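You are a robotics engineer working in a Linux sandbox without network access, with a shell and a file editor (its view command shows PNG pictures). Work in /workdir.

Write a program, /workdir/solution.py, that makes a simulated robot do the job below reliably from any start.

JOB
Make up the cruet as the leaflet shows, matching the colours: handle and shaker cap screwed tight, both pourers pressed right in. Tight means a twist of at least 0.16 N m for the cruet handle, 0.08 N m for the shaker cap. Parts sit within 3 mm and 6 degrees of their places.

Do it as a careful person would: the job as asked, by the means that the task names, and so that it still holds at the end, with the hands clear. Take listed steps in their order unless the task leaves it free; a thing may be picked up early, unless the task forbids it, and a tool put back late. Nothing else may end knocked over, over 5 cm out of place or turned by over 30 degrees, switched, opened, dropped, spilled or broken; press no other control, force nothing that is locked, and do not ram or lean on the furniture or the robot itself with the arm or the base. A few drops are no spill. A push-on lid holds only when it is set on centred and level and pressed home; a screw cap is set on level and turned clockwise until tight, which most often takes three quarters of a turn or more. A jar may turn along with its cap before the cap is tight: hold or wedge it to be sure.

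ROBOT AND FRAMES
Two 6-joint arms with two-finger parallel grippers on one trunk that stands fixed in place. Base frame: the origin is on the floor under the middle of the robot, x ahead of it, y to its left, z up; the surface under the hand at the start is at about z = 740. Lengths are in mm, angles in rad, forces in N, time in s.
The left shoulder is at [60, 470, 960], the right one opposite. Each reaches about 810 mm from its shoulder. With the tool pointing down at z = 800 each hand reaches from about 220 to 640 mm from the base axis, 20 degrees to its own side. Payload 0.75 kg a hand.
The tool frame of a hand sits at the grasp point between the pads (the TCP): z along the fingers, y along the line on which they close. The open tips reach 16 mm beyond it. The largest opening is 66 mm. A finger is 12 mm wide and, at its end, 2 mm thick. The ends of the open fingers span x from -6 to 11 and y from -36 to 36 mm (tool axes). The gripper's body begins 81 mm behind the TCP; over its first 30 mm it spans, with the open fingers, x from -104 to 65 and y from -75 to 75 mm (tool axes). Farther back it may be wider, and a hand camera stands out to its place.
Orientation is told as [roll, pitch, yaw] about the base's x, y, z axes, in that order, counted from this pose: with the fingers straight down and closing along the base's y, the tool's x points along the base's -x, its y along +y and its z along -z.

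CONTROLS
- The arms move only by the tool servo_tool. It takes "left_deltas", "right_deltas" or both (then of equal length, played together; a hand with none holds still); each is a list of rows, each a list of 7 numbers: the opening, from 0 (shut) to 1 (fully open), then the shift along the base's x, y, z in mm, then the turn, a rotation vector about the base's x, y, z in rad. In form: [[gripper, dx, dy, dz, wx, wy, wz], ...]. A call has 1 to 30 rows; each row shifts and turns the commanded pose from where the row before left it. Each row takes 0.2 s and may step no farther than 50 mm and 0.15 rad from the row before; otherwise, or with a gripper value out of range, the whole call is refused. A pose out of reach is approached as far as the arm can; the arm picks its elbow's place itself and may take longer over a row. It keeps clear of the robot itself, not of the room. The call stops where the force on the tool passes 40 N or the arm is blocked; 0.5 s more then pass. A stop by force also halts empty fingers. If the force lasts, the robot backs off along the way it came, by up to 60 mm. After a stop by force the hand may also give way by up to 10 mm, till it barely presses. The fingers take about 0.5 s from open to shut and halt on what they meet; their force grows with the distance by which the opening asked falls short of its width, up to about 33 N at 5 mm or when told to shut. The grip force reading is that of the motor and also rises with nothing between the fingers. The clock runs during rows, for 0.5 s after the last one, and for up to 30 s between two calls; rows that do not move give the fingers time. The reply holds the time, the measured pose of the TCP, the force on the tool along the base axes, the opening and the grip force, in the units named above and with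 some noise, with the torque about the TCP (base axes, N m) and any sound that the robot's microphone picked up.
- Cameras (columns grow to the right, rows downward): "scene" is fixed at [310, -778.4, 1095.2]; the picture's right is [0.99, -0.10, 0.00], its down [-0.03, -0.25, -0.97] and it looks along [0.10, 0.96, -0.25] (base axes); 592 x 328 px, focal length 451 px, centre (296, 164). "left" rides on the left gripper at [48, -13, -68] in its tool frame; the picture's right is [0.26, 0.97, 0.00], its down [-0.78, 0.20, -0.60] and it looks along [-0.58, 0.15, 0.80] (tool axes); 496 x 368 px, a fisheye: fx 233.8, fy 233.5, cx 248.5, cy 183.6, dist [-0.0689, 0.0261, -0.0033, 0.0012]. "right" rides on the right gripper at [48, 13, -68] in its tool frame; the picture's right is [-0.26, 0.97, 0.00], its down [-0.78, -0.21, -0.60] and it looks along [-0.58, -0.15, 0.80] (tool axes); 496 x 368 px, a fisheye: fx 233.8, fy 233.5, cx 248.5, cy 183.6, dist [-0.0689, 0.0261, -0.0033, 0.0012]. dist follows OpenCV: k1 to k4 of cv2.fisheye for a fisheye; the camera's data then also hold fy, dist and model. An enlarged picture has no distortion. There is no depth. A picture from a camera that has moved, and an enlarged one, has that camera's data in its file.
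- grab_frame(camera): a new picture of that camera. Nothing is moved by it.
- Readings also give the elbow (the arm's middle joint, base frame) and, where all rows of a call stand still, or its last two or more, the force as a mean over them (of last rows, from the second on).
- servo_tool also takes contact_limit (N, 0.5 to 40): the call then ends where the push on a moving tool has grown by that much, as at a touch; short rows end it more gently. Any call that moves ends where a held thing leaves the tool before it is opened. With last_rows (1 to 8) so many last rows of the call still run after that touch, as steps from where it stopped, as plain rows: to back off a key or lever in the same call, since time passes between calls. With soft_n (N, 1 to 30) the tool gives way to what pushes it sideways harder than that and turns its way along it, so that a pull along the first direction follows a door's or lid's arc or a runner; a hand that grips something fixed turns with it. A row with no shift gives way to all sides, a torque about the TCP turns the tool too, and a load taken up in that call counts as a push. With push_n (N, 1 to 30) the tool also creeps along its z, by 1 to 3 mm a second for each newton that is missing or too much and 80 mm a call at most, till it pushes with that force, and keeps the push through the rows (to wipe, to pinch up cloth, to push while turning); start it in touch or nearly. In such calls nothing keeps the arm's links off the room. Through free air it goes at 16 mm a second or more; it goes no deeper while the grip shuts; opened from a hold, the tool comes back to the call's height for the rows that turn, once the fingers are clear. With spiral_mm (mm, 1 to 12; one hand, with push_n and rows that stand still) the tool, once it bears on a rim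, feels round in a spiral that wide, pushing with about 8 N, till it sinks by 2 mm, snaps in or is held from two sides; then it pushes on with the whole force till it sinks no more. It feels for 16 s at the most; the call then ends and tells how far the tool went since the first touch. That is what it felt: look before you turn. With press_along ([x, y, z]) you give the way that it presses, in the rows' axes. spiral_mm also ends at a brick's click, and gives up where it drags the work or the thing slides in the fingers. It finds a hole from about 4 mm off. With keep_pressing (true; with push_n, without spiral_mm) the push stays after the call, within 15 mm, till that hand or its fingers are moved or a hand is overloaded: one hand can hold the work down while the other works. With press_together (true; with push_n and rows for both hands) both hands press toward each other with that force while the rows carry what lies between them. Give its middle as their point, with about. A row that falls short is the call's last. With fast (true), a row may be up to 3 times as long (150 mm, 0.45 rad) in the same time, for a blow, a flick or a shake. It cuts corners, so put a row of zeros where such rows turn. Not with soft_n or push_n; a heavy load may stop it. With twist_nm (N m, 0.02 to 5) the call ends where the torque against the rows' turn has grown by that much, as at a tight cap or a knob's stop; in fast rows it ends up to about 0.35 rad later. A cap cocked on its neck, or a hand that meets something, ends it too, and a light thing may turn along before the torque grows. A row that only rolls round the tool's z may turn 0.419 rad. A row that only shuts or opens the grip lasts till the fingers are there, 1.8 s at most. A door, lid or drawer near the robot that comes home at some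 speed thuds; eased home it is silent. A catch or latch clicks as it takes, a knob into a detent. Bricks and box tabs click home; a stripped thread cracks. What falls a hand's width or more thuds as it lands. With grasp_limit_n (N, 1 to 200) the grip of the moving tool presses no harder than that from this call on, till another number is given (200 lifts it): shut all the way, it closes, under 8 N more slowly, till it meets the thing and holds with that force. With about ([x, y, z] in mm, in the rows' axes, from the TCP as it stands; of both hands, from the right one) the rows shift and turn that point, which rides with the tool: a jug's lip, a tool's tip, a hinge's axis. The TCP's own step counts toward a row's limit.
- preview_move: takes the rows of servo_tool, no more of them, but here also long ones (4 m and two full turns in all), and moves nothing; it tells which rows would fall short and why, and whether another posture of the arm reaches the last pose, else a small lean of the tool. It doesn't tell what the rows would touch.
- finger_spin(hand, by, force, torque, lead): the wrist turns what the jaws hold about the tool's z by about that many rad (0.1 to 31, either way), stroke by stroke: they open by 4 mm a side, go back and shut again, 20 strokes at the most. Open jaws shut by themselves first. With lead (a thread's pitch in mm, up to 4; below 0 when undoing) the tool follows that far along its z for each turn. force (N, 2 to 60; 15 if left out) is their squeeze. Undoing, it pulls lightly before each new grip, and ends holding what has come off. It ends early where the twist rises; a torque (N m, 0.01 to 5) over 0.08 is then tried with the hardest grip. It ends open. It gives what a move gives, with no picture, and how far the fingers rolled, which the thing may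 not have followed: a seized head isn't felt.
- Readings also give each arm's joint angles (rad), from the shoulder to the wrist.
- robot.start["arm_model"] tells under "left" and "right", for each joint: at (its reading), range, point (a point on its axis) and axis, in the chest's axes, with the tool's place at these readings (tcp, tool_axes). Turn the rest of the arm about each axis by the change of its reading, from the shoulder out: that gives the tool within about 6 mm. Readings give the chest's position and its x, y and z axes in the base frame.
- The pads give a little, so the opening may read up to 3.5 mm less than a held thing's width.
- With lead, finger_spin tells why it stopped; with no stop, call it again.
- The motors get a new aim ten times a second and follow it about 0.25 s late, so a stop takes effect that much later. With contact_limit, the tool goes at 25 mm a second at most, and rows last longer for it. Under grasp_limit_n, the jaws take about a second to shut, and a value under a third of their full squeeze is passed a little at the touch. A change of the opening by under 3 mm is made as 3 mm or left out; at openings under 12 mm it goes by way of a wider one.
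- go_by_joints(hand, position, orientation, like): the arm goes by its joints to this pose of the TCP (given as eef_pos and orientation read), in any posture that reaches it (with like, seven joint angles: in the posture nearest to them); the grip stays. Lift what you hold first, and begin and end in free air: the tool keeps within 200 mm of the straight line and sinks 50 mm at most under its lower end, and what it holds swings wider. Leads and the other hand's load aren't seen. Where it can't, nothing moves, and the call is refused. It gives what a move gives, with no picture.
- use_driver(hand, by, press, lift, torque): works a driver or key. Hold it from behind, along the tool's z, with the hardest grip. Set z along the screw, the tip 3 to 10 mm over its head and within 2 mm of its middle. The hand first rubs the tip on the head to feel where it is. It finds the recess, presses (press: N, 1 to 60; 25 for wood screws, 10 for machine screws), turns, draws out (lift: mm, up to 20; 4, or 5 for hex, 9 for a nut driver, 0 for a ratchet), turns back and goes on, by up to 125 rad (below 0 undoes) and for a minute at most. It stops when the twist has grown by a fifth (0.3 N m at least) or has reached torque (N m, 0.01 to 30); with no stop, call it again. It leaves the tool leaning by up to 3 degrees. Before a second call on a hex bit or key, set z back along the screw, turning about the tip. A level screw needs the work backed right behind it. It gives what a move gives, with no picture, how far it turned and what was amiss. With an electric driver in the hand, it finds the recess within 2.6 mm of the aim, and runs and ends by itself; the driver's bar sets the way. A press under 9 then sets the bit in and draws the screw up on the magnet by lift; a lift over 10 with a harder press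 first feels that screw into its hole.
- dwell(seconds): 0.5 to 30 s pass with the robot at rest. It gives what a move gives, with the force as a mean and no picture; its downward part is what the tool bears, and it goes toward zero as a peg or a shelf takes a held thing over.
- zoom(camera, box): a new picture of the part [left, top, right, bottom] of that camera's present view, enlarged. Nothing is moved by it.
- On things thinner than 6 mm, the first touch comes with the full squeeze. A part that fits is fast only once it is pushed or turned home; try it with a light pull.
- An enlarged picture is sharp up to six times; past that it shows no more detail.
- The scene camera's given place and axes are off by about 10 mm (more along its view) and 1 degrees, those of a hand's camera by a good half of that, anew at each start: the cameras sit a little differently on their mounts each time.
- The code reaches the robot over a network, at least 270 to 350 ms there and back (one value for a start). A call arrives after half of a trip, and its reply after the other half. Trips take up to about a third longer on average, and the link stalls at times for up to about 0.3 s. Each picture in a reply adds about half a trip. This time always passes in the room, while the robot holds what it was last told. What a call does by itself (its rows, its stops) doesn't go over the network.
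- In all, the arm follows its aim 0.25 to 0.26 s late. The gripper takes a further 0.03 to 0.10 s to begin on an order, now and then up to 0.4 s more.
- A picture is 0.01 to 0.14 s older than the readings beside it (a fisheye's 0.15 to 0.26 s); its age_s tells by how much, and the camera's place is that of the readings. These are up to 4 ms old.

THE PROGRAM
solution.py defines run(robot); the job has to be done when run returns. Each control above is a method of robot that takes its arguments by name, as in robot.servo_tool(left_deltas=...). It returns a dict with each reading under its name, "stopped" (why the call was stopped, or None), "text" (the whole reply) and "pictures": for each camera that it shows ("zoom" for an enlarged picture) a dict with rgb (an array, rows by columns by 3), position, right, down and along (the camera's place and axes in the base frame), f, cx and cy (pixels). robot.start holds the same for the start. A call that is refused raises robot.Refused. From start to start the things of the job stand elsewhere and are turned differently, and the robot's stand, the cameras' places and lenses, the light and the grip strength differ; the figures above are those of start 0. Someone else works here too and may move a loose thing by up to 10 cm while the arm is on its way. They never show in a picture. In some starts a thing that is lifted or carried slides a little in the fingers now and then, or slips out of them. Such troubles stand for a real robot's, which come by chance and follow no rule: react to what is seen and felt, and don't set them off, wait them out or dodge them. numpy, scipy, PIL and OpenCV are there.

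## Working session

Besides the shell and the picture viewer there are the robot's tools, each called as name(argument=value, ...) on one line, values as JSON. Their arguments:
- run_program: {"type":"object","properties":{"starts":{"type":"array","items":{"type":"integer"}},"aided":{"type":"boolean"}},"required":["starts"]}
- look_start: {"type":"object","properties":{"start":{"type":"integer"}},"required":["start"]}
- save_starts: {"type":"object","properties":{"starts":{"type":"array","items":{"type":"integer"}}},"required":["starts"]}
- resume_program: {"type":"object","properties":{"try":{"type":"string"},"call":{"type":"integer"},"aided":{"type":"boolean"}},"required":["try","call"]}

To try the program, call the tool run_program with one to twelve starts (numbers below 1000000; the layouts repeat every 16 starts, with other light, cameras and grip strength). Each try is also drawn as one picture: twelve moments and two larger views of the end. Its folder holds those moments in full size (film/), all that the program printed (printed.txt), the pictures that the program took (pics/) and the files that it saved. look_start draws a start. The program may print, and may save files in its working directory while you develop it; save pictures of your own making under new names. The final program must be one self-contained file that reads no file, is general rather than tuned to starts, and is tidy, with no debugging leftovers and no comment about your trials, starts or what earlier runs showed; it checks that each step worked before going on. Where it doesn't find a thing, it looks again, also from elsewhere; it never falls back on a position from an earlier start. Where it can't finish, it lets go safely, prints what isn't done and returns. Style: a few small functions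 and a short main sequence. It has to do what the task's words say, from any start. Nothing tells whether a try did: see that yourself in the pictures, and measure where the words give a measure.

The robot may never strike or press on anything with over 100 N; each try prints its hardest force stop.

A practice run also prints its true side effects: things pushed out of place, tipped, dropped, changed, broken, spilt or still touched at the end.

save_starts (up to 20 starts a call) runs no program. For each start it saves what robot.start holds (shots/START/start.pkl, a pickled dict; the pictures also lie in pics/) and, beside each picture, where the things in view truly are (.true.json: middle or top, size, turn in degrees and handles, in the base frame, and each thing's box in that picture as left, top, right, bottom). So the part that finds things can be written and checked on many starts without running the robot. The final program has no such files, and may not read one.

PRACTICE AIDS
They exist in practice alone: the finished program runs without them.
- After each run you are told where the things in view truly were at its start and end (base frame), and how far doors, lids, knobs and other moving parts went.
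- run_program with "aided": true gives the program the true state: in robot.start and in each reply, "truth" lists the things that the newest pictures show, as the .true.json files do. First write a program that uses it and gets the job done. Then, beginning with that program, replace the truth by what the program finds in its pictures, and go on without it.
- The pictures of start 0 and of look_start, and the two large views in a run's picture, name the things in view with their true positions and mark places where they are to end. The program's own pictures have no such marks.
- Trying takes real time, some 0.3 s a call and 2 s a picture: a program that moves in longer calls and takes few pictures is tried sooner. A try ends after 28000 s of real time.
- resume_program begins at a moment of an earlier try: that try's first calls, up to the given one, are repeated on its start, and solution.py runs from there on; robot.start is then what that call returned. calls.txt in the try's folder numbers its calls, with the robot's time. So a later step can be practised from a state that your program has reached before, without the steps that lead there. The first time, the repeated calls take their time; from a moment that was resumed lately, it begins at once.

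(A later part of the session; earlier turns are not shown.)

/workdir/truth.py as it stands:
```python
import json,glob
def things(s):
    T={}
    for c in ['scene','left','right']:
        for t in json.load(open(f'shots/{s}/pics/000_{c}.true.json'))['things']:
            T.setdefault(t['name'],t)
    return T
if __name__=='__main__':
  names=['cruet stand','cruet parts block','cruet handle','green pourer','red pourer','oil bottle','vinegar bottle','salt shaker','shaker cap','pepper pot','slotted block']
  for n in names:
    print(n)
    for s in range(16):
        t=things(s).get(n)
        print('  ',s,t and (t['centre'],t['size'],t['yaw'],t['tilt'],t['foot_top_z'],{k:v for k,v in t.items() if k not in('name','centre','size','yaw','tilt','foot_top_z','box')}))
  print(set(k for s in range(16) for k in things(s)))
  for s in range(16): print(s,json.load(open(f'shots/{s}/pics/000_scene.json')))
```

```bash
cd /workdir; cat src/f_plan.py
```

```text
# ---------------------------------------------------------------- planning

PARK = np.array([0.45, -0.45, 2.05, 0, 1.55, 0])


class Room:
    """What else is about: the robot's platform, the leaflet that leans behind the parts, other work."""

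    def __init__(self):
        self.rear, self.span, self.clutter = 650, (0, 0), np.full(PLAN.shape[:2], 99.0)

    def chart(self, pictures):
        """Whatever shows edges on the table and stands apart from the cruet is taken as clutter."""
        total, count, points = 0, 0, PLAN + (TABLE + 15) * Z
        for picture in pictures:
            picture.recall()
            pixels = picture.project(points)
            free = picture.free * np.prod([1 - picture.cover(thing.pose(), thing.bulk) for thing in known()], 0)
            weight = sample(free, pixels) * (300 / norm(points - picture.T[:3, 3], axis=2)).clip(0, 1) ** 3
            busy = cv2.dilate(norm(grain(0.4 * picture.tint), axis=2), np.ones((7, 7)))
            total, count = total + weight * sample(busy, pixels), count + weight
        apart = np.min([thing.distance(points) for thing in known()], 0) > 30
        busy = np.uint8(apart & (cv2.GaussianBlur(total / (count + 0.3), (0, 0), 4) > 0.4))
        self.clutter = CELL * distance_transform_edt(1 - cv2.morphologyEx(busy, cv2.MORPH_OPEN, np.ones((13, 13))))
        x, y, _ = np.vstack([carry(thing.pose(), thing.skin) for thing in known(*in_hand())]).T
        self.rear, self.span = x.max() + 25, (min(y.min(), self.span[0]), max(y.max(), self.span[1]))

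    def distance(self, points):
        x, y, z = np.moveaxis(points - PLAN[0, 0], -1, 0)
        aside = map_coordinates(self.clutter, [y / CELL, x / CELL], order=1, mode="nearest")
        x = points[..., 0]
        return np.min([np.hypot((x - 195).clip(0), (z - 835).clip(0)), 0.82 * (self.rear - x) + 0.57 * (z - TABLE),
                       np.hypot(aside, (z - TABLE - 70).clip(0))], 0)

    def inside(self, points):
        """How far the points are from where the table may end: at its front, or just left of the parts."""
        return np.minimum(points[..., 0] - 215, self.span[1] + 12 - points[..., 1])


ROOM = Room()


def clearance(arm, q, gap=None, close=(), ignore=(), loaded=False):
    """How far the arm at the joint angles stays from the table and the things it may come close to, and from all else.

    A load is carried low and kept over the table; it needs less room than the hand."""
    balls, held = arm.balls(q, gap), arm.held()
    points, radii = balls.centres, balls.radii
    if loaded and held:
        skin = carry(chain(arm.hand.shoulder, q)[-1] @ inv(arm.hand.pose()) @ held.pose(), held.skin)
        points, radii = np.concatenate([points, skin], -2), np.r_[radii, np.zeros(len(held.skin))]
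    near = [points[..., 2] - FLOOR.pose()[2, 3]] + [o.distance(points) for o in known(held, *ignore) if o in close]
    rest = [o.distance(points) for o in known(held, *ignore, *close) + [ROOM, arm.other().balls()]]
    rest.append(np.where(radii, np.inf, ROOM.inside(points)))
    return [((np.min(gaps, 0) - radii) * np.where(radii, 1, 1.4)).min(-1) for gaps in (near, rest)]


def merit(arm, poses, wanted=8, **how):
    """Rates runs of tool poses: 1 with ample reach and room, under 0 where they can't be done."""
    q = arm.joints_for(poses)
    score = np.nan_to_num(np.minimum(q - LOWEST, HIGHEST - q) / 0.25, nan=-1).min((-2, -1)).clip(-1, 1)
    score[(np.abs(np.diff(q, axis=-2)) > 1.5).any((-2, -1))] = -1
    for k in range(poses.shape[-3]):
        fine = score > 0
        if fine.any():
            near, rest = clearance(arm, q[fine, k], **how)
            score[fine] = np.min([score[fine], near / 2.5, (rest - 1.5) / wanted], 0)
    return score


def with_approach(tools):
    """Each tool pose with those that lead to it: backwards along the fingers, and straight up."""
    tools = tools[..., None, :, :]
    return np.concatenate([tools, tools @ shift(np.outer([-20, -45], Z)), shift([45 * Z]) @ tools], -3)


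def rate(arm, thing, grip, tools):
    return merit(arm, with_approach(tools), gap=grip.opening, close=[BLOCK, SEATS[thing][0]], ignore=[thing])


def ratings(thing, grip, T):
    """Each arm's rating of each tilt and spin of the grip, were the thing at that pose, and its joint angles there."""
    tools = T @ grip.tools
    return np.array([rate(arm, thing, grip, tools) for arm in ARMS]), np.array([arm.joints_for(tools) for arm in ARMS])


def effort(a, b):
    """How long the way between joint angles is."""
    return norm((a - b) * [1, 1, 1, 0.5, 0.5, 0.3], axis=-1)


def steady(scores):
    """Ratings by spin that count in their neighbours."""
    return (scores > 0) * (scores + 0.2 * sum(np.roll(scores.clip(0), k, -1) for k in (-2, -1, 1, 2))) / 1.8


def choose_grasp(grip, here, there):
    """The score, arm and tool pose on the thing that serve best for a short carry, from the ratings at both ends."""
    first, last = here[0][..., None], steady(there[0])[:, :, None]
    worst, way = np.minimum(first, last), effort(here[1][:, :, :, None], there[1][:, :, None])
    score = np.where(worst > 0, 2 + worst + 0.1 * (first + last) - 0.6 * np.abs(grip.tilts[..., None]), 0)
    best = np.unravel_index(np.where(worst > 0, score - 0.25 * way, -np.inf).argmax(), score.shape)
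    return score[best], ARMS[best[0]], grip.tools[best[1:3]]


def free_spots(thing, apart):
    """Places with room about them, the roomiest first, on the stretch of table that has borne parts."""
    points = PLAN[::6, ::6].reshape(-1, 3) + (TABLE + 10) * Z
    points = points[(points[:, :2] > [260, ROOM.span[0]]).all(1) & (points[:, :2] < [500, ROOM.span[1] - 35]).all(1)]
    room, spots = np.min([o.distance(points) for o in known(thing) + [ROOM]], 0), []
    for k in np.argsort(-room):
        if room[k] > 42 and all(norm(points[k, :2] - spot) > apart for spot in spots):
            spots.append(points[k, :2])
    return spots


def stops(thing):
    """Poses to put the thing down in, each with the score of the best grasp that leads from there to its seat."""
    main, found = thing.grips[0], []
    there = ratings(thing, main, seat(thing))
    for rest, _, step in thing.rests[1:] if thing in FITTINGS else thing.rests:
        headings = np.radians(np.arange(0, 360, max(step, 60)))
        spots = free_spots(thing, 30)[:60] if len(headings) == 1 else free_spots(thing, 70)[:10]
        for (x, y), heading in itertools.product(spots, headings):
            T = FLOOR.pose() @ shift([x, y, 0]) @ about(Z, heading) @ shift(-rest[:3, :3] @ thing.middle * [1, 1, 0]) @ rest
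            if min(o.distance(carry(T, thing.skin)).min() for o in known(thing) + [ROOM]) > 15:
                found.append((choose_grasp(main, ratings(thing, main, T), there)[0], T))
    return found


def choose_pick(thing, enough):
    """The arm, grip and tool pose to take the thing by, and whether it is to be put down somewhere handier first."""
    main = thing.grips[0]
    score, arm, tool = choose_grasp(main, ratings(thing, main, thing.pose()), ratings(thing, main, seat(thing)))
    plans = [(score, arm, main, tool, False)]
    DEBUG(' fetch', thing.name, score.round(2))
    if score < enough:
        places = [(second, T) for second, T in stops(thing) if second > 0]
        for grip in thing.grips:
            here = ratings(thing, grip, thing.pose())
            for second, T in places if here[0].max() > 0 else []:
                first, arm, tool = choose_grasp(grip, here, ratings(thing, grip, T))
                plans.append((first * second / 2.2, arm, grip, tool, True))
    score, *plan = max(plans, key=lambda plan: plan[0])
    return plan if score else None


def choose_drag(thing):
    """For a thing that is hemmed in: the arm, grip and tool pose to just pinch it, and the shift that frees it most."""
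    T, grips = thing.pose(), [Grip(grip.waist[2], grip.width, 1.5, 6, 0, 150) for grip in thing.grips]
    ways = ring_points(np.arange(0, 81, 8)[:, None], 0, np.radians(np.arange(0, 360, 10)))
    room = np.min([o.distance(carry(shift(ways) @ T, thing.skin)).min(-1) for o in known(thing) + [ROOM]], 0)
    gain = np.where(np.minimum.accumulate(room) > min(room[0, 0], 3) - 1.5, room.clip(None, 25) - room[0, 0], 0)
    gain -= 0.05 * norm(ways, axis=2)
    pinches = [(score, arm, grip, tool) for grip in grips for arm, scores in zip(ARMS, ratings(thing, grip, T)[0])
               for score, tool in zip(scores[scores > 0], grip.tools[scores > 0])]
    pinches.sort(key=lambda pinch: -pinch[0])
    for way in ways[gain > 1][np.argsort(-gain[gain > 1])][:40]:
        for _, arm, grip, tool in pinches[:12]:
            if rate(arm, thing, grip, shift(np.linspace(0 * way, way, 5)) @ T @ tool).min() > 0:
                return thing, arm, grip, tool, way
    raise Trouble(f"no hand can bring the {thing.name} to its place")


def access(thing):
    """How well a hand gets at the thing's seat."""
    return steady(ratings(thing, thing.grips[0], seat(thing))[0]).max()


def choose_shift(thing):
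    """For a seat that no hand gets at: how to take the stand by its handle, and the small shift that helps most."""
    grip, home, plans = HANDLE.grips[0], STAND.local, []
    here, others = ratings(HANDLE, grip, HANDLE.pose())[0], [o for o in known(STAND) if o.parent is FLOOR] + [ROOM]
    for way in ring_points(np.repeat([25, 45], 12), 0, np.arange(24) * np.pi / 6):
        STAND.local = shift(way) @ home
        room = min(o.distance(carry(STAND.pose(), STAND.skin)).min() for o in others)
        holds = steady(np.minimum(here, ratings(HANDLE, grip, HANDLE.pose())[0])) * np.cos(grip.tilts).clip(0)
        best = np.unravel_index(holds.argmax(), holds.shape)
        plans.append((min(access(thing), holds[best], room / 10), HANDLE, ARMS[best[0]], grip, grip.tools[best[1:]], way))
    STAND.local = home
    score, *plan = max(plans, key=lambda plan: plan[0])
    if score <= 0:
        raise Trouble(f"no hand gets at the {thing.name}'s place")
    return plan


def choose_stroke(thing):
    """The arm and tool pose that can turn the thing farthest clockwise with the least tilt, and how far."""
    grip = thing.grips[0]
    scores, q = ratings(thing, grip, thing.pose())
    fine = scores > 0.4
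    onward = fine & np.roll(fine, 1, 2) & (np.abs(q - np.roll(q, 1, 2)).max(3) < 0.45)
    length = np.cumprod([np.roll(onward, k, 2) for k in range(27)], 0).sum(0)
    score = np.log(length + 0.01) - 1.5 * np.abs(grip.tilts)
    best = np.unravel_index(score.argmax(), score.shape)
    DEBUG('  stroke', ARMS[best[0]].name, np.degrees(grip.tilts[best[1], 0]).round(), best[2] * 10, length[best] * 10)
    if not fine[best]:
        raise Trouble(f"no hand can get at the {thing.name}")
    return ARMS[best[0]], grip.tools[best[1:]], np.radians(10 * length[best])


def waypoints(arm, ends):
    """Joint angles to pass through: the ends, then clear ones over and about them, and blends of those."""
    lifts = RANDOM.uniform([-1, -1, 0], [1, 1, 2], (40, 3)) * np.linspace(30, 160, 40)[:, None]
    lifts = shift(np.vstack([np.outer([12, 25, 50, 110, 180], Z), lifts, *[lifts * [1, 1, 0.1]] * bool(arm.held())]))
    found = [PARK * arm.signs] + [p for q in ends for p in arm.joints_for(lifts @ chain(arm.hand.shoulder, q)[-1])
                                  if np.abs(p - q).max() < 2]
    share, partners = RANDOM.random((40, 6)), np.vstack([RANDOM.choice(found, 20), found[:1] * 20])
    found = np.vstack([found, share * RANDOM.choice(found, 40) + (1 - share) * partners]).clip(LOWEST + 0.1, HIGHEST - 0.1)
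    return np.vstack([ends, found[np.minimum(*clearance(arm, found, loaded=True)) > 12]])


def route(arm, goal):
    """The clearest and shortest way to the goal's joint angles; with a load, also the lowest.

    The farther from its ends, the more room is wanted. Waypoints that lead nowhere get ever dearer."""
    def lack(a, b):
        q = np.linspace(a, b, int(np.abs(b - a).max() / 0.06) + 5)
        tips = chain(arm.hand.shoulder, q)[-1][:, :3, 3]
        wanted = (at_ends - 1 + 0.12 * cdist(tips, places[:2])).min(1).clip(None, 18 if arm.held() else 30)
        return ((wanted - np.minimum(*clearance(arm, q, loaded=True))) / (wanted.clip(0) + 6)).max().clip(0)

    nodes = waypoints(arm, np.array([arm.joints(), goal]))
    places = chain(arm.hand.shoulder, nodes)[-1][:, :3, 3]
    at_ends = np.minimum(*clearance(arm, nodes[:2], loaded=True)).clip(None, 20)
    toll = 0.05 + 0.01 * (places[:, 2] - places[:2, 2].max()).clip(0) * bool(arm.held())
    cost, tested = effort(nodes[:, None], nodes), set()
    for _ in range(2500):
        total, onward = dijkstra(cost + np.add.outer(toll, toll), indices=1, return_predecessors=True)
        way = [0]
        while way[-1] != 1:
            way.append(onward[way[-1]])
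        new = sorted({tuple(sorted(leg)) for leg in zip(way, way[1:])} - tested)
        if total[0] > 50:
            break
        if not new:
            DEBUG('  route', total[0].round(1), len(way), len(tested), len(nodes))
            return nodes[way]
        tested.add(new[0])
        penalty = 120 * lack(*nodes[list(new[0])]) ** 2
        cost[new[0]] = cost[new[0][::-1]] = cost[new[0]] + penalty
        toll[[k for k in new[0] if k > 1]] += min(penalty / 100, 0.05)
    raise NoWay("no free way for the arm")


def travel(arm, goal):
    if np.isnan(goal).any():
        raise Trouble("out of reach")
    way, pace = route(arm, goal), 0.025 if arm.held() else 0.06
    path = np.vstack([np.linspace(a, b, int(np.abs(b - a).max() / pace) + 2)[1:] for a, b in zip(way, way[1:])])
    for stretch in np.array_split(path, 1 + len(path) // 28):
        arm.aim = arm.hand.q - SAG + FRICTION * arm.lean
        if arm.follow(stretch) or norm((chain(arm.hand.shoulder, stretch[-1])[-1] - arm.hand.pose())[:3, 3]) > 40:
            raise Trouble("the arm was stopped on its way")


def park(arm):
    if np.abs(arm.joints() - PARK * arm.signs).max() > 0.1:
        travel(arm, PARK * arm.signs)


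def viewpoints(arm, points, ignore, elsewhere):
    """Joint angles from which the arm's camera sees the points, the best first; if asked, from a new side."""
    target, camera = points.mean(0), arm.mount[:3, 3]
    old = arm.camera.pose()[:3, 3] - target
    headings, tilts, distances = np.radians(np.arange(0, 360, 20)), np.radians([0, 15, 30, 45]), (160, 210, 270)
    grid = np.array(list(itertools.product(headings, tilts, distances)))
    turn = about(Z, grid[:, 0]) @ about(Y, -grid[:, 1]) @ DOWN
    poses = shift(target) @ turn @ shift(-camera - np.outer(grid[:, 2], [-0.31, 0, 0.95]))
    score, found = merit(arm, poses[:, None], wanted=35), []
    for k in np.flatnonzero(score > 0.5):
        eye = carry(poses[k], camera[None])[0]
        hidden = np.any([o.hides(eye, points) for o in known(*ignore) + [arm.other().balls()]], 0)
        q = arm.joints_for(poses[k])
        novelty = elsewhere * norm(np.cross(old, eye - target)) / norm(old) / norm(eye - target)
        found.append((0.5 * score[k] - 2 * hidden.mean() - grid[k, 2] / 300 + 0.3 * grid[k, 1] + novelty
                      - 0.05 * np.abs(q - arm.joints()).max(), q))
    return [q for _, q in sorted(found, key=lambda view: -view[0])]
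```

```bash
cd /workdir; cat src/g_steps.py src/z_run.py
```

```text
# ---------------------------------------------------------------- looking

# the left hand's views over the table (x, y, z, heading, tilt); the right hand's are their mirror images
SURVEY = np.array([(300, 100, 1000, -0.35, 0), (400, 40, 990, -0.35, 0.17), (460, 130, 990, -0.17, 0.26),
                   (400, 270, 990, -1.3, 0.35), (300, 240, 980, -0.7, 0.52), (250, 200, 1020, -0.17, -0.17)])


def survey(arm, scatter):
    """Pictures of the whole table. Their mean shows only the fingers sharp, which calibrates the camera's mount."""
    arm.jaws(OPEN)
    pictures = []
    for view in (SURVEY + scatter * RANDOM.uniform([-1, -1, 0, -0.01, -0.002], [1, 1, 1, 0.01, 0.002], SURVEY.shape)):
        x, y, z, heading, tilt = view * [1, arm.side, 1, arm.side, 1]
        q = arm.joints_for(shift([x, y, z]) @ about(Z, heading) @ about(Y, -tilt) @ DOWN)
        if not np.isnan(q).any():
            travel(arm, q)
            pictures.append(arm.picture())
    Picture(arm, dict(pictures[-1].shot, rgb=np.mean([picture.shot["rgb"] for picture in pictures], 0))).fit(arm.fingers)
    park(arm)
    return pictures


def still_there(thing, pictures):
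    for scale in (1, 3):
        unsettle(thing, scale)
        quality = agreement(thing, pictures)
        DEBUG('  still', thing.name, round(quality, 2))
        if quality > 0.36:
            return True


def take_stock():
    """Finds the things that are new or not where they were, with the free hands' cameras."""
    for scatter in (0, 30, 40):
        for arm in ARMS:
            park(arm)
        pictures = [picture for arm in ARMS if not arm.held() for picture in survey(arm, scatter)]
        SNAP(pictures, [])
        if not (STAND.parent and still_there(STAND, pictures)) and any(find(STAND, [picture]) for picture in pictures):
            agreement(STAND, pictures)
        for thing in known(STAND, *in_hand()):
            if STAND.parent and not still_there(thing, pictures):
                thing.parent = None
        missing = [thing for thing in THINGS if not thing.parent and not find(thing, pictures)]
        if not missing:
            ROOM.chart(pictures)
        for arm in ARMS:
            arm.read()
        REPORT('stock')
        if not missing:
            return
    raise Trouble("can't find the " + ", ".join(thing.name for thing in missing))


def unsettle(thing, scale=1):
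    """Allows for the thing having shifted: on the table, within its seat or in the fingers."""
    if thing.parent is FLOOR:
        BELIEF.loosen(thing.part, scale * loose(1.5, 0, 0, 1 / thing.size))
    elif thing.parent in THINGS:
        scale = loose(1, min(scale, 3), 1) if thing in CAPTIVE else scale
        BELIEF.loosen(thing.part, scale * loose(0.6, 0.7, 0.008), keep=0.6 if thing in MOUNTED else 1 - loose(0.4, 0, 0.4))
    else:
        BELIEF.loosen(thing.part, scale * np.array([1.2, 0.2, 1.2, 0.01, 0.03, 0.01]))


def sight(thing, pictures, scales):
    """Searches ever wider for the thing, which may have swung round in the fingers, and keeps the best match.

    The first picture counts most. Tells whether the pictures agree with the thing being there."""
    def attempt(scale, swing=0.0):
        BELIEF.x, BELIEF.cov = x.copy(), cov.copy()
        BELIEF.x[thing.part][4] += swing
        unsettle(thing, scale)
        enough = 0.28 + 0.12 * np.log(scale)
        found = [picture.fit(thing, enough) for picture in pictures]
        NOTE(thing, scale, found)
        found = np.array([0.3 if quality is None else quality for quality in found])
        score = found[0] + found.mean() - 0.07 * np.log(scale) - 0.2 * bool(swing)
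        trials.append((found.max() > enough, score, BELIEF.x, BELIEF.cov))
        return found.min() > 0.65

    x, cov, trials = BELIEF.x, BELIEF.cov, []
    any(map(attempt, scales))
    if thing in in_hand() and max(trial[1] for trial in trials) < 0.7:
        any(attempt(3, side * swing) for swing in np.arange(0.25, 1.3, 0.25) for side in (1, -1))
    seen, _, BELIEF.x, BELIEF.cov = max(trials, key=lambda trial: trial[:2])
    return seen


def look(arms, *things):
    """Fits the things with what they stand on, and then all else nearby, to new pictures from these arms."""
    def stack(thing):
        return stack(thing.parent) + [thing] if thing in THINGS else []

    pictures = [arm.picture() for arm in arms]
    SNAP(pictures, things)
    first = list(dict.fromkeys(sum(map(stack, things), [])))
    for thing in first:
        if not sight(thing, pictures, (1, 3, 8) if thing in things else (1, 3)) and thing in things:
            SHOW(pictures, things)
            raise Trouble(f"the {thing.name} isn't where it was")
    for picture, thing in itertools.product(pictures, known(*first)):
        if norm(thing.centre() - picture.T[:3, 3]) < 300:
            picture.fit(thing)
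    SHOW(pictures, things)


def watch(arm, T, ignore, elsewhere=False):
    """Brings the arm's camera to bear on the place T; tells whether it could."""
    points = carry(T, ring_points(8, np.repeat([2, 15], 6), np.arange(12) * np.pi / 3))
    for q in viewpoints(arm, points, ignore, elsewhere)[:12:3]:
        with contextlib.suppress(NoWay):
            travel(arm, q)
            return True
    return False


# ---------------------------------------------------------------- handling

def approach(arm, thing, grip, tool):
    """Brings the open fingers round the thing, checking on the way that it is still there."""
    park(arm.other())
    arm.grip = grip
    arm.jaws(grip.opening)
    travel(arm, arm.joints_for(thing.pose() @ tool @ shift(-45 * Z)))
    look([arm], thing)
    for _ in range(3):
        arm.line(thing.pose() @ tool @ shift(-22 * Z))
        look([arm], thing)
        T = thing.pose() @ tool
        if arm.glide(T, T[:3, 2], grip.pinch) < 3.5:
            break
        DEBUG('  blocked')
        arm.relax()
    REPORT('at', thing)


def clasp(arm, thing, grip, tool):
    approach(arm, thing, grip, tool)
    arm.jaws(0)
    DEBUG('  gap', arm.gap, arm.told('grip_force'), arm.told('contact_force'))
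    if not -4.5 < arm.gap - grip.width < 2:
        raise Trouble(f"missed the {thing.name}")


def unclasp(arm):
    arm.relax()
    arm.jaws(arm.grip.opening)
    arm.line(arm.hand.pose() @ shift(-45 * Z))


def pick(arm, thing, grip, tool):
    """Grips the thing, which centres it between the fingers, and lifts it. If it then hangs badly, it goes back down."""
    def waist():
        return carry(thing.pose(), grip.waist[None])[0]

    DEBUG(' pick', thing.name, arm.name, grip.width, 'tilt', np.degrees(np.arccos(np.clip(-tool[2, 2], -1, 1))).round() * np.sign(-tool[2, 0]))
    clasp(arm, thing, grip, tool)
    thing.attach(arm.hand, np.array([0.7, 2, 0.7, 0.02, 0.02, 0.02]))
    T, start = arm.hand.pose(), waist()
    H = T[:3, 1] @ twists(shift(-start))[:3] @ (thing.sway() - arm.hand.sway())
    DEBUG('  off centre', (T[:3, 1] @ (start - T[:3, 3])).round(1))
    BELIEF.learn(H[None], [T[:3, 1] @ (T[:3, 3] - start)], [0.4])
    if arm.line(shift((40 if thing in FITTINGS else 24) * Z) @ arm.hand.pose()):
        raise Trouble(f"can't lift the {thing.name}")
    if BLOCK.distance(start - np.outer(np.arange(0, 160, 10), Z)).min() < 15:
        unsettle(BLOCK, 3)
    try:
        look([arm], thing)
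        DEBUG('  in hand', (waist() - arm.pinch()).round(1))
        if thing not in FITTINGS and (arm.pinch() - waist())[2] > 8:
            raise Trouble(f"the {thing.name} has slid in the fingers")
    except Trouble:
        T, thing.parent = shift(start - waist()) @ arm.hand.pose(), None
        arm.glide(T, -Z, grip.pinch)
        raise
    REPORT('lifted', thing)


def set_aside(arm):
    """Puts the held thing down on the table, by touch, where it is easiest to take anew."""
    thing = arm.held()
    hold = inv(thing.pose()) @ arm.hand.pose()
    choices = [(0, None)]
    for second, T in stops(thing):
        tools = T @ SPINS @ hold
        choices += zip(rate(arm, thing, arm.grip, tools) * (0.5 + second), tools)
    _, tool = max(choices, key=lambda choice: choice[0])
    DEBUG(' set aside', thing.name, np.round(_, 2))
    if tool is None:
        raise Trouble(f"there is no place to put the {thing.name} down")
    park(arm.other())
    travel(arm, arm.joints_for(shift(22 * Z) @ tool))
    arm.glide(shift(-1.5 * Z) @ tool, -Z, arm.grip.pinch)
    thing.put(FLOOR, tool @ inv(hold), loose(3, 0.5, 0.01, 3 / thing.size))
    unclasp(arm)
    look([arm], thing)
    REPORT('aside', thing)
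    park(arm)


def hover(arm):
    """Brings the held thing over its seat, turned about its axis as suits the arm; returns that turn."""
    thing = arm.held()
    tools = seat(thing) @ SPINS @ inv(thing.pose()) @ arm.hand.pose()
    scores = rate(arm, thing, arm.grip, tools)
    DEBUG('  spin', scores.max().round(2))
    if scores.max() <= 0:
        raise Trouble(f"the {thing.name} can't be seated as it is held")
    best = np.argmax(np.where(scores > 0, steady(scores) - 0.25 * effort(arm.joints(), arm.joints_for(tools)), -np.inf))
    travel(arm, arm.joints_for(shift((SEATS[thing][2] + 21) * Z) @ tools[best]))
    return SPINS[best]


def place(arm):
    """Lowers the held thing into its seat and lets go when it has sunk in.

    Where it sticks part way, it gets a second push; after a miss, it is aimed a little the other way."""
    def over(height):
        return shift(height * Z + nudge) @ seat(thing) @ spin @ inv(thing.pose()) @ arm.hand.pose()

    thing, spin, nudge, pushed_on = arm.held(), hover(arm), np.zeros(3), False
    base, _, depth, proud = SEATS[thing]
    for attempt in range(6):
        watched = watch(arm.other(), shift(depth * Z) @ seat(thing), [thing, base], elsewhere=attempt > 0)
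        arms = [arm.other(), arm] if watched else [arm]
        look(arms, base, thing)
        if off_seat(thing)[1] > depth and off_seat(thing)[2] > 0.2:
            park(arm.other())
            spin = hover(arm)
            continue
        if off_seat(thing)[1] > depth - 2:
            arm.line(over(depth + 20))
            arm.line(over(depth + 12))
            look(arms, base, thing)
        REPORT('over', thing)
        foot = (inv(arm.hand.pose()) @ thing.pose())[:3, 3]
        if arm.glide(over(depth + 1), -Z, foot) < 1:
            arm.glide(over(0), -Z, foot)
        look(arms, base, thing)
        DEBUG('  down', np.round(off_seat(thing) * np.array([1, 1, 57]), 1), arm.told('contact_force'))
        REPORT('down', thing)
        if sunk_in(thing, leaning=0.2):
            MARK('down ' + thing.name)
            thing.put(base, shift(np.clip(off_seat(thing)[1], 0, proud) * Z) @ seat(thing), loose(1, 1, 0.01))
            unclasp(arm)
            look(arms, thing)
            REPORT('released', thing)
            return
        miss = (thing.pose() - seat(thing))[:3, 3]
        pushed_on = miss[2] < depth - 3 and not pushed_on
        if not pushed_on:
            nudge = (RANDOM.normal(0, 0.15 + 0.15 * attempt, 3) - 0.45 * miss).clip(-1.3, 1.3) * [1, 1, 0]
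            arm.relax()
            arm.line(shift(12 * Z) @ arm.hand.pose())
    raise Trouble(f"the {thing.name} doesn't go down")


def drag(thing, arm, grip, tool, way):
    """Draws the thing along the table with some of its weight taken off, and sees where it has got to."""
    DEBUG(' drag', thing.name, arm.name, grip.width, way.round(), (thing.pose() @ tool)[:3, 2].round(2))
    approach(arm, thing, grip, tool)
    arm.jaws(0)
    DEBUG('  gap', arm.gap, arm.told('contact_force'))
    lift = (7 if thing in MOUNTED else 2) * Z
    for move in (lift, way, -lift):
        arm.line(shift(move) @ arm.hand.pose(), step=5)
        DEBUG('  dragged', arm.gap, arm.told('contact_force'), TRUE('cruet stand'))
    unclasp(arm)
    take_stock()


def fetch(thing):
    """Picks the thing up so that it can be seated, if need be after bringing it somewhere handier."""
    for enough in (1.8, 1.5, 0.1, 0.1):
        for arm in ARMS:
            park(arm)
        plan = choose_pick(thing, enough)
        if not plan:
            drag(*(choose_shift(thing) if HANDLE in MOUNTED and access(thing) < 0.2 else choose_drag(thing)))
            continue
        arm, grip, tool, by_a_stop = plan
        pick(arm, thing, grip, tool)
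        if not by_a_stop:
            return
        set_aside(arm)
    raise Trouble(f"found no good hold on the {thing.name}")


def twist(arm, angle, push, home, pace=0.1, **limits):
    """Turns the gripped thing clockwise while pressing it down; tells why that was stopped.

    The push keeps what it sits on from turning along; a nudge toward its home keeps the stand from wandering."""
    arm.follow(arm.joints()[None], push=push)
    nudge = np.clip(0.4 * (home - STAND.centre()), -6, 6) * [1, 1, 0]
    share = np.linspace(0, 1, int(angle / pace) + 2)[1:, None]
    path = pose(-angle * share * Z, arm.pinch() + share * nudge) @ shift(-arm.pinch()) @ arm.hand.pose()
    return arm.follow(arm.joints_for(path), push=push, **limits)


def screw_handle(handle):
    """Turns the handle stroke by stroke until a new stroke meets the torque at once, then winds it a little more.

    Toward the end of the thread, the push is firmer so that the stand bears the torque."""
    home, turned, push = STAND.centre(), 0, 10
    for _ in range(26):
        arm, tool, angle = choose_stroke(handle)
        clasp(arm, handle, handle.grips[0], tool)
        before, turned = arm.hand.pose(), turned + angle
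        push = 14 if turned > 23 else push
        stopped = twist(arm, angle, push, home, twist_nm=0.2)
        CAPTIVE.add(handle)
        tight = push == 14 and "torque" in str(stopped) and norm(difference(before, arm.hand.pose())[3:]) < 0.35
        DEBUG('  twisted', push, np.degrees(difference(before, arm.hand.pose())[5]).round(), arm.told('contact_force'), arm.told('ft_torque'))
        if tight:
            twist(arm, 0.25, push, STAND.centre(), pace=0.04)
            DEBUG('  wound', arm.told('contact_force'), arm.told('ft_torque'))
        unclasp(arm)
        if tight:
            return arm
        push = 14 if stopped else push
    raise Trouble("the handle doesn't get tight")


def screw_cap(cap):
    """Runs the cap well past the end of its thread under a light push, then winds it on under ever firmer ones.

    The shaker bears about 0.011 N m for each newton of push; the push is raised until the fingers slide."""
    home, turned, push = STAND.centre(), 0, 7
    for _ in range(30):
        arm, tool, angle = choose_stroke(cap)
        clasp(arm, cap, cap.grips[0], tool)
        before = arm.pinch()
        if turned > 10.5:
            push, angle = push + 2, min(angle, 0.9)
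        if not twist(arm, angle, push, home):
            turned += angle
            CAPTIVE.add(cap)
        slid = (before - arm.pinch())[2]
        DEBUG('  twisted', push, (before - cap.pose()[:3, 3]).round(1), (arm.pinch() - before).round(1), TRUE('shaker cap', 'salt shaker'), arm.told('contact_force'), arm.told('ft_torque'))
        unclasp(arm)
        if push > 16 or push > 12 and slid > 3:
            return arm
    raise Trouble("the shaker cap doesn't get tight")


def press(pourer):
    """Pushes the pourer straight down, harder and harder, till it has snapped in, and once more with a fresh grip."""
    snaps = []
    while len(snaps) < 3 and not any(snaps[:-1]):
        arm, tool, _ = choose_stroke(pourer)
        clasp(arm, pourer, pourer.grips[0], tool)
        snaps.append(False)
        for push in range(12, 41, 4):
            stopped = arm.follow(arm.joints()[None], push=push)
            snaps[-1] |= "snap" in arm.reply["text"]
            DEBUG('   push', push, (arm.pinch() - seat(pourer)[:3, 3]).round(1), arm.told('contact_force'), TRUE(pourer.name))
            slid = (arm.pinch() - seat(pourer)[:3, 3] - arm.grip.waist)[2] < -5
            if stopped or slid or norm(arm.told("contact_force")) > (21 if any(snaps) else 30):
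                break
        DEBUG('  pressed', push, snaps, arm.told('contact_force'))
        unclasp(arm)
        pourer.put(pourer.parent, shift((0.5 if any(snaps) else 3) * Z) @ seat(pourer), loose(0.5, 2, 0.01))
        if any(snaps):
            CAPTIVE.add(pourer)
    return arm


# ---------------------------------------------------------------- the job

FASTEN = {HANDLE: screw_handle, CAP: screw_cap, GREEN_POURER: press, RED_POURER: press}


def still_to_do():
    return [thing for thing in SEATS if thing not in MOUNTED or not thing.parent or not sunk_in(thing)]


def mount(thing, tries):
    """Takes the thing from wherever it has got to, on the table, in a hand or on its seat, to its finished state."""
    MOUNTED.discard(thing)
    if not in_hand() and not sunk_in(thing):
        CAPTIVE.discard(thing)
        fetch(thing)
    for arm in ARMS:
        if arm.held():
            place(arm)
    MARK('mounted ' + thing.name)
    if thing in FASTEN:
        arm = FASTEN[thing](thing)
        watch(arm, thing.pose(), [thing, thing.parent])
        look([arm], thing)
    REPORT('done', thing)
    if not at_home(thing, 0.45 * SEATS[thing][3] if thing in FASTEN and tries < 2 else 2.7):
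        raise Trouble(f"the {thing.name} isn't right home")
    thing.put(SEATS[thing][0], seat(thing), loose(0.7, 0.7, 0.008))
    MOUNTED.add(thing)


def back_off():
    """Takes both hands away from whatever they may be touching."""
    for arm in ARMS:
        with contextlib.suppress(Trouble):
            if arm.held():
                arm.relax()
                arm.line(shift(30 * Z) @ arm.hand.pose())
            elif arm.opening == 0:
                unclasp(arm)


def assemble():
    """Mounts the parts in order.

    After any trouble, and at the end, looks everything over and goes on from how it stands.
    Gives up when the same trouble keeps coming back."""
    tried, troubles = [], []
    for _ in range(14):
        try:
            back_off()
            take_stock()
            MARK('stock')
            things = still_to_do()
            if not things:
                return
            for arm in ARMS:
                if arm.held() and (arm.grip is not things[0].grips[0] or tried.count(things[0]) % 2 == 0):
                    set_aside(arm)
            for thing in things:
                tried.append(thing)
                mount(thing, tried.count(thing) - 1)
                MARK('done ' + thing.name)
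        except Trouble as trouble:
            print(f"Trouble: {trouble}")
            ALERT(trouble)
            troubles.append(str(trouble))
            if troubles[-4:].count(troubles[-1]) == 4:
                return


def retire():
    """Puts down whatever is still held and takes the hands away."""
    back_off()
    for arm in ARMS:
        with contextlib.suppress(Trouble):
            if arm.held():
                set_aside(arm)
        with contextlib.suppress(Trouble):
            park(arm)


def run(robot):
    ARMS[:] = [Arm(robot, "left", 1), Arm(robot, "right", -1)]
    assemble()
    retire()
    undone = still_to_do()
    print("Not done: " + ", ".join(thing.name for thing in undone) if undone else "The cruet is made up.")
```

```bash
cd /workdir; ls runs | tail -20; cat devlib.py; cat ed.py; cat final.py; cat t9.py
```

```text
046_start118
046_start119
046_start120
046_start122
046_start124
046_start126
046_start127
047_start113
048_start128
048_start129
048_start130
048_start131
048_start132
048_start134
048_start136
048_start137
048_start139
048_start140
048_start141
048_start143
import pickle,time,sys,glob,os
def DEBUG(*a): print(*a)
def TRACE(*a): pass
def fresh():
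    for f in sorted(glob.glob('/workdir/src/[a-y]_*.py')): exec(compile(open(f).read(),f,'exec'),globals())
fresh()
np.set_printoptions(linewidth=200,suppress=True)
from mont import mont
NAMES={'stand':'cruet stand','parts block':'cruet parts block','handle':'cruet handle'}
def true_centre(truth,t): return np.array(truth[NAMES.get(t.name,t.name)]['centre'])
def draw(pic,things=None,k=2):
    im=cv2.resize((255*(pic.shot['rgb']/255)**.7).astype(np.uint8),None,fx=k,fy=k,interpolation=cv2.INTER_CUBIC)
    for t in things or known():
        u,n,f=pic.outline(t)
        if len(u):
            g,s=pic.edges(u,n,1.5)
            for a,b,c in zip(u,g,s): cv2.circle(im,tuple((a*k).astype(int)),1 if k>1.6 else 0,(255,255,0) if abs(b)<.8 and c>.4 else (255,0,255),-1)
    return im
class Fake: pass
def load(run):
    fresh();L=pickle.load(open(f'/workdir/runs/{run}/log.pkl','rb'));r=Fake();r.start=L[0][1]
    ARMS[:]=[Arm(r,'left',1),Arm(r,'right',-1)];pics=[];truth={}
    for l in L[1:]:
        if l[0]=='go':
            for a in ARMS: a.reply=l[3];a.read()
        else:
            pics.append(Picture(ARMS[l[1]=='right'],l[2]['pictures'][l[1]]));truth.update({t['name']:t for t in l[2]['truth']})
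    return pics,truth
from truth import things as true_things
def layout(s,rng=None):
    fresh();r=Fake();r.start=pickle.load(open(f'/workdir/shots/{s}/start.pkl','rb'))
    ARMS[:]=[Arm(r,'left',1),Arm(r,'right',-1)];T=true_things(s)
    for a in ARMS: a.hand.read(PARK*a.signs)
    for t in THINGS:
        d=T[NAMES.get(t.name,t.name)];c=np.array(d['centre'],float);yaw=np.radians(d['yaw'])
        if d['tilt']==0: P=shift([c[0],c[1],d['foot_top_z'][0]])@about(Z,yaw)
        elif t is HANDLE: P=shift([c[0],c[1],740])@about(Z,np.radians(93 if s==4 else 86))@shift(-81*X)@t.rests[1][0]
        else: P=shift([c[0],c[1],740])@about(Z,yaw-np.pi/2)@shift(-31*X)@t.rests[1][0]
        t.put(FLOOR,P,loose(1))
    ROOM.rear=max(carry(t.pose(),t.skin)[:,0].max() for t in THINGS)+25
    y=np.vstack([carry(t.pose(),t.skin) for t in THINGS])[:,1];ROOM.span=(y.min(),y.max())
    return T
def dev():
    fresh();exec(open('/workdir/dev_tail.py').read(),globals());globals()['print']=say
    globals().update(DEBUG=lambda *a:None,TRACE=lambda *a:None,SNAP=lambda *a:None)
    r=Fake();r.start=pickle.load(open('/workdir/shots/0/start.pkl','rb'));ARMS[:]=[Arm(r,'left',1),Arm(r,'right',-1)]
def snap(path):
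    state,shots,things,DEV['truth']=pickle.load(open(path,'rb'));SETSTATE(state)
    return [Picture(ARMS[k],shot) for k,q,shot in shots],[THINGS[k] for k in things]
def sub(f,a,b):
    s=open('/workdir/src/'+f).read(); assert s.count(a)==1,(f,a,s.count(a)); open('/workdir/src/'+f,'w').write(s.replace(a,b))
def between(f,a,b,new):
    s=open('/workdir/src/'+f).read(); i=s.index(a); j=s.index(b,i) if b else len(s); open('/workdir/src/'+f,'w').write(s[:i]+new+s[j:])
import glob,re
s=''.join(open(f).read() for f in sorted(glob.glob('/workdir/src/[a-z]_*.py')))
s=re.sub(r'(?m)^ *(DEBUG|TRACE|NOTE|REPORT|SHOW|SNAP|MARK|ALERT)\(.*\n','',s)
open('/workdir/solution.py','w').write(s);compile(s,'s','exec');print(len(s.split('\n')),'lines')
exec(open('devlib.py').read())
for s in map(int,sys.argv[1:]) if sys.argv[1:] else range(16):
    T=layout(s);DEBUG=lambda *a:None;out=[];t0=time.time()
    b=T.get('slotted block')
    if b: ROOM.clutter=norm((np.abs(PLAN[...,:2]-b['centre'][:2])-[65,58]).clip(0),axis=2)
    def tilt(G): return round(np.degrees(np.arccos(np.clip(-G[2,2],-1,1)))*np.sign(-G[2,0]))
    for t in SEATS:
        o=t.name[:4]
        for k in range(2):
            t1=time.time();plan=choose_pick(t,1.8)
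            if plan:
                arm,g,G,stop=plan
                o+=' %s%+d'%(arm.name[0],tilt(G))+(' [stop w%d %ds]'%(g.width,time.time()-t1) if stop else '');break
            try: arm,g,G,way=choose_drag(t);o+=' DRAG %s %s'%(arm.name[0],way.round());t.put(FLOOR,shift(way)@t.pose(),loose(1))
            except Trouble: o+=' FAIL';break
        t.put(SEATS[t][0],seat(t),loose(0))
        out.append(o)
    print(s,' | '.join(out),round(time.time()-t0),flush=True)
```

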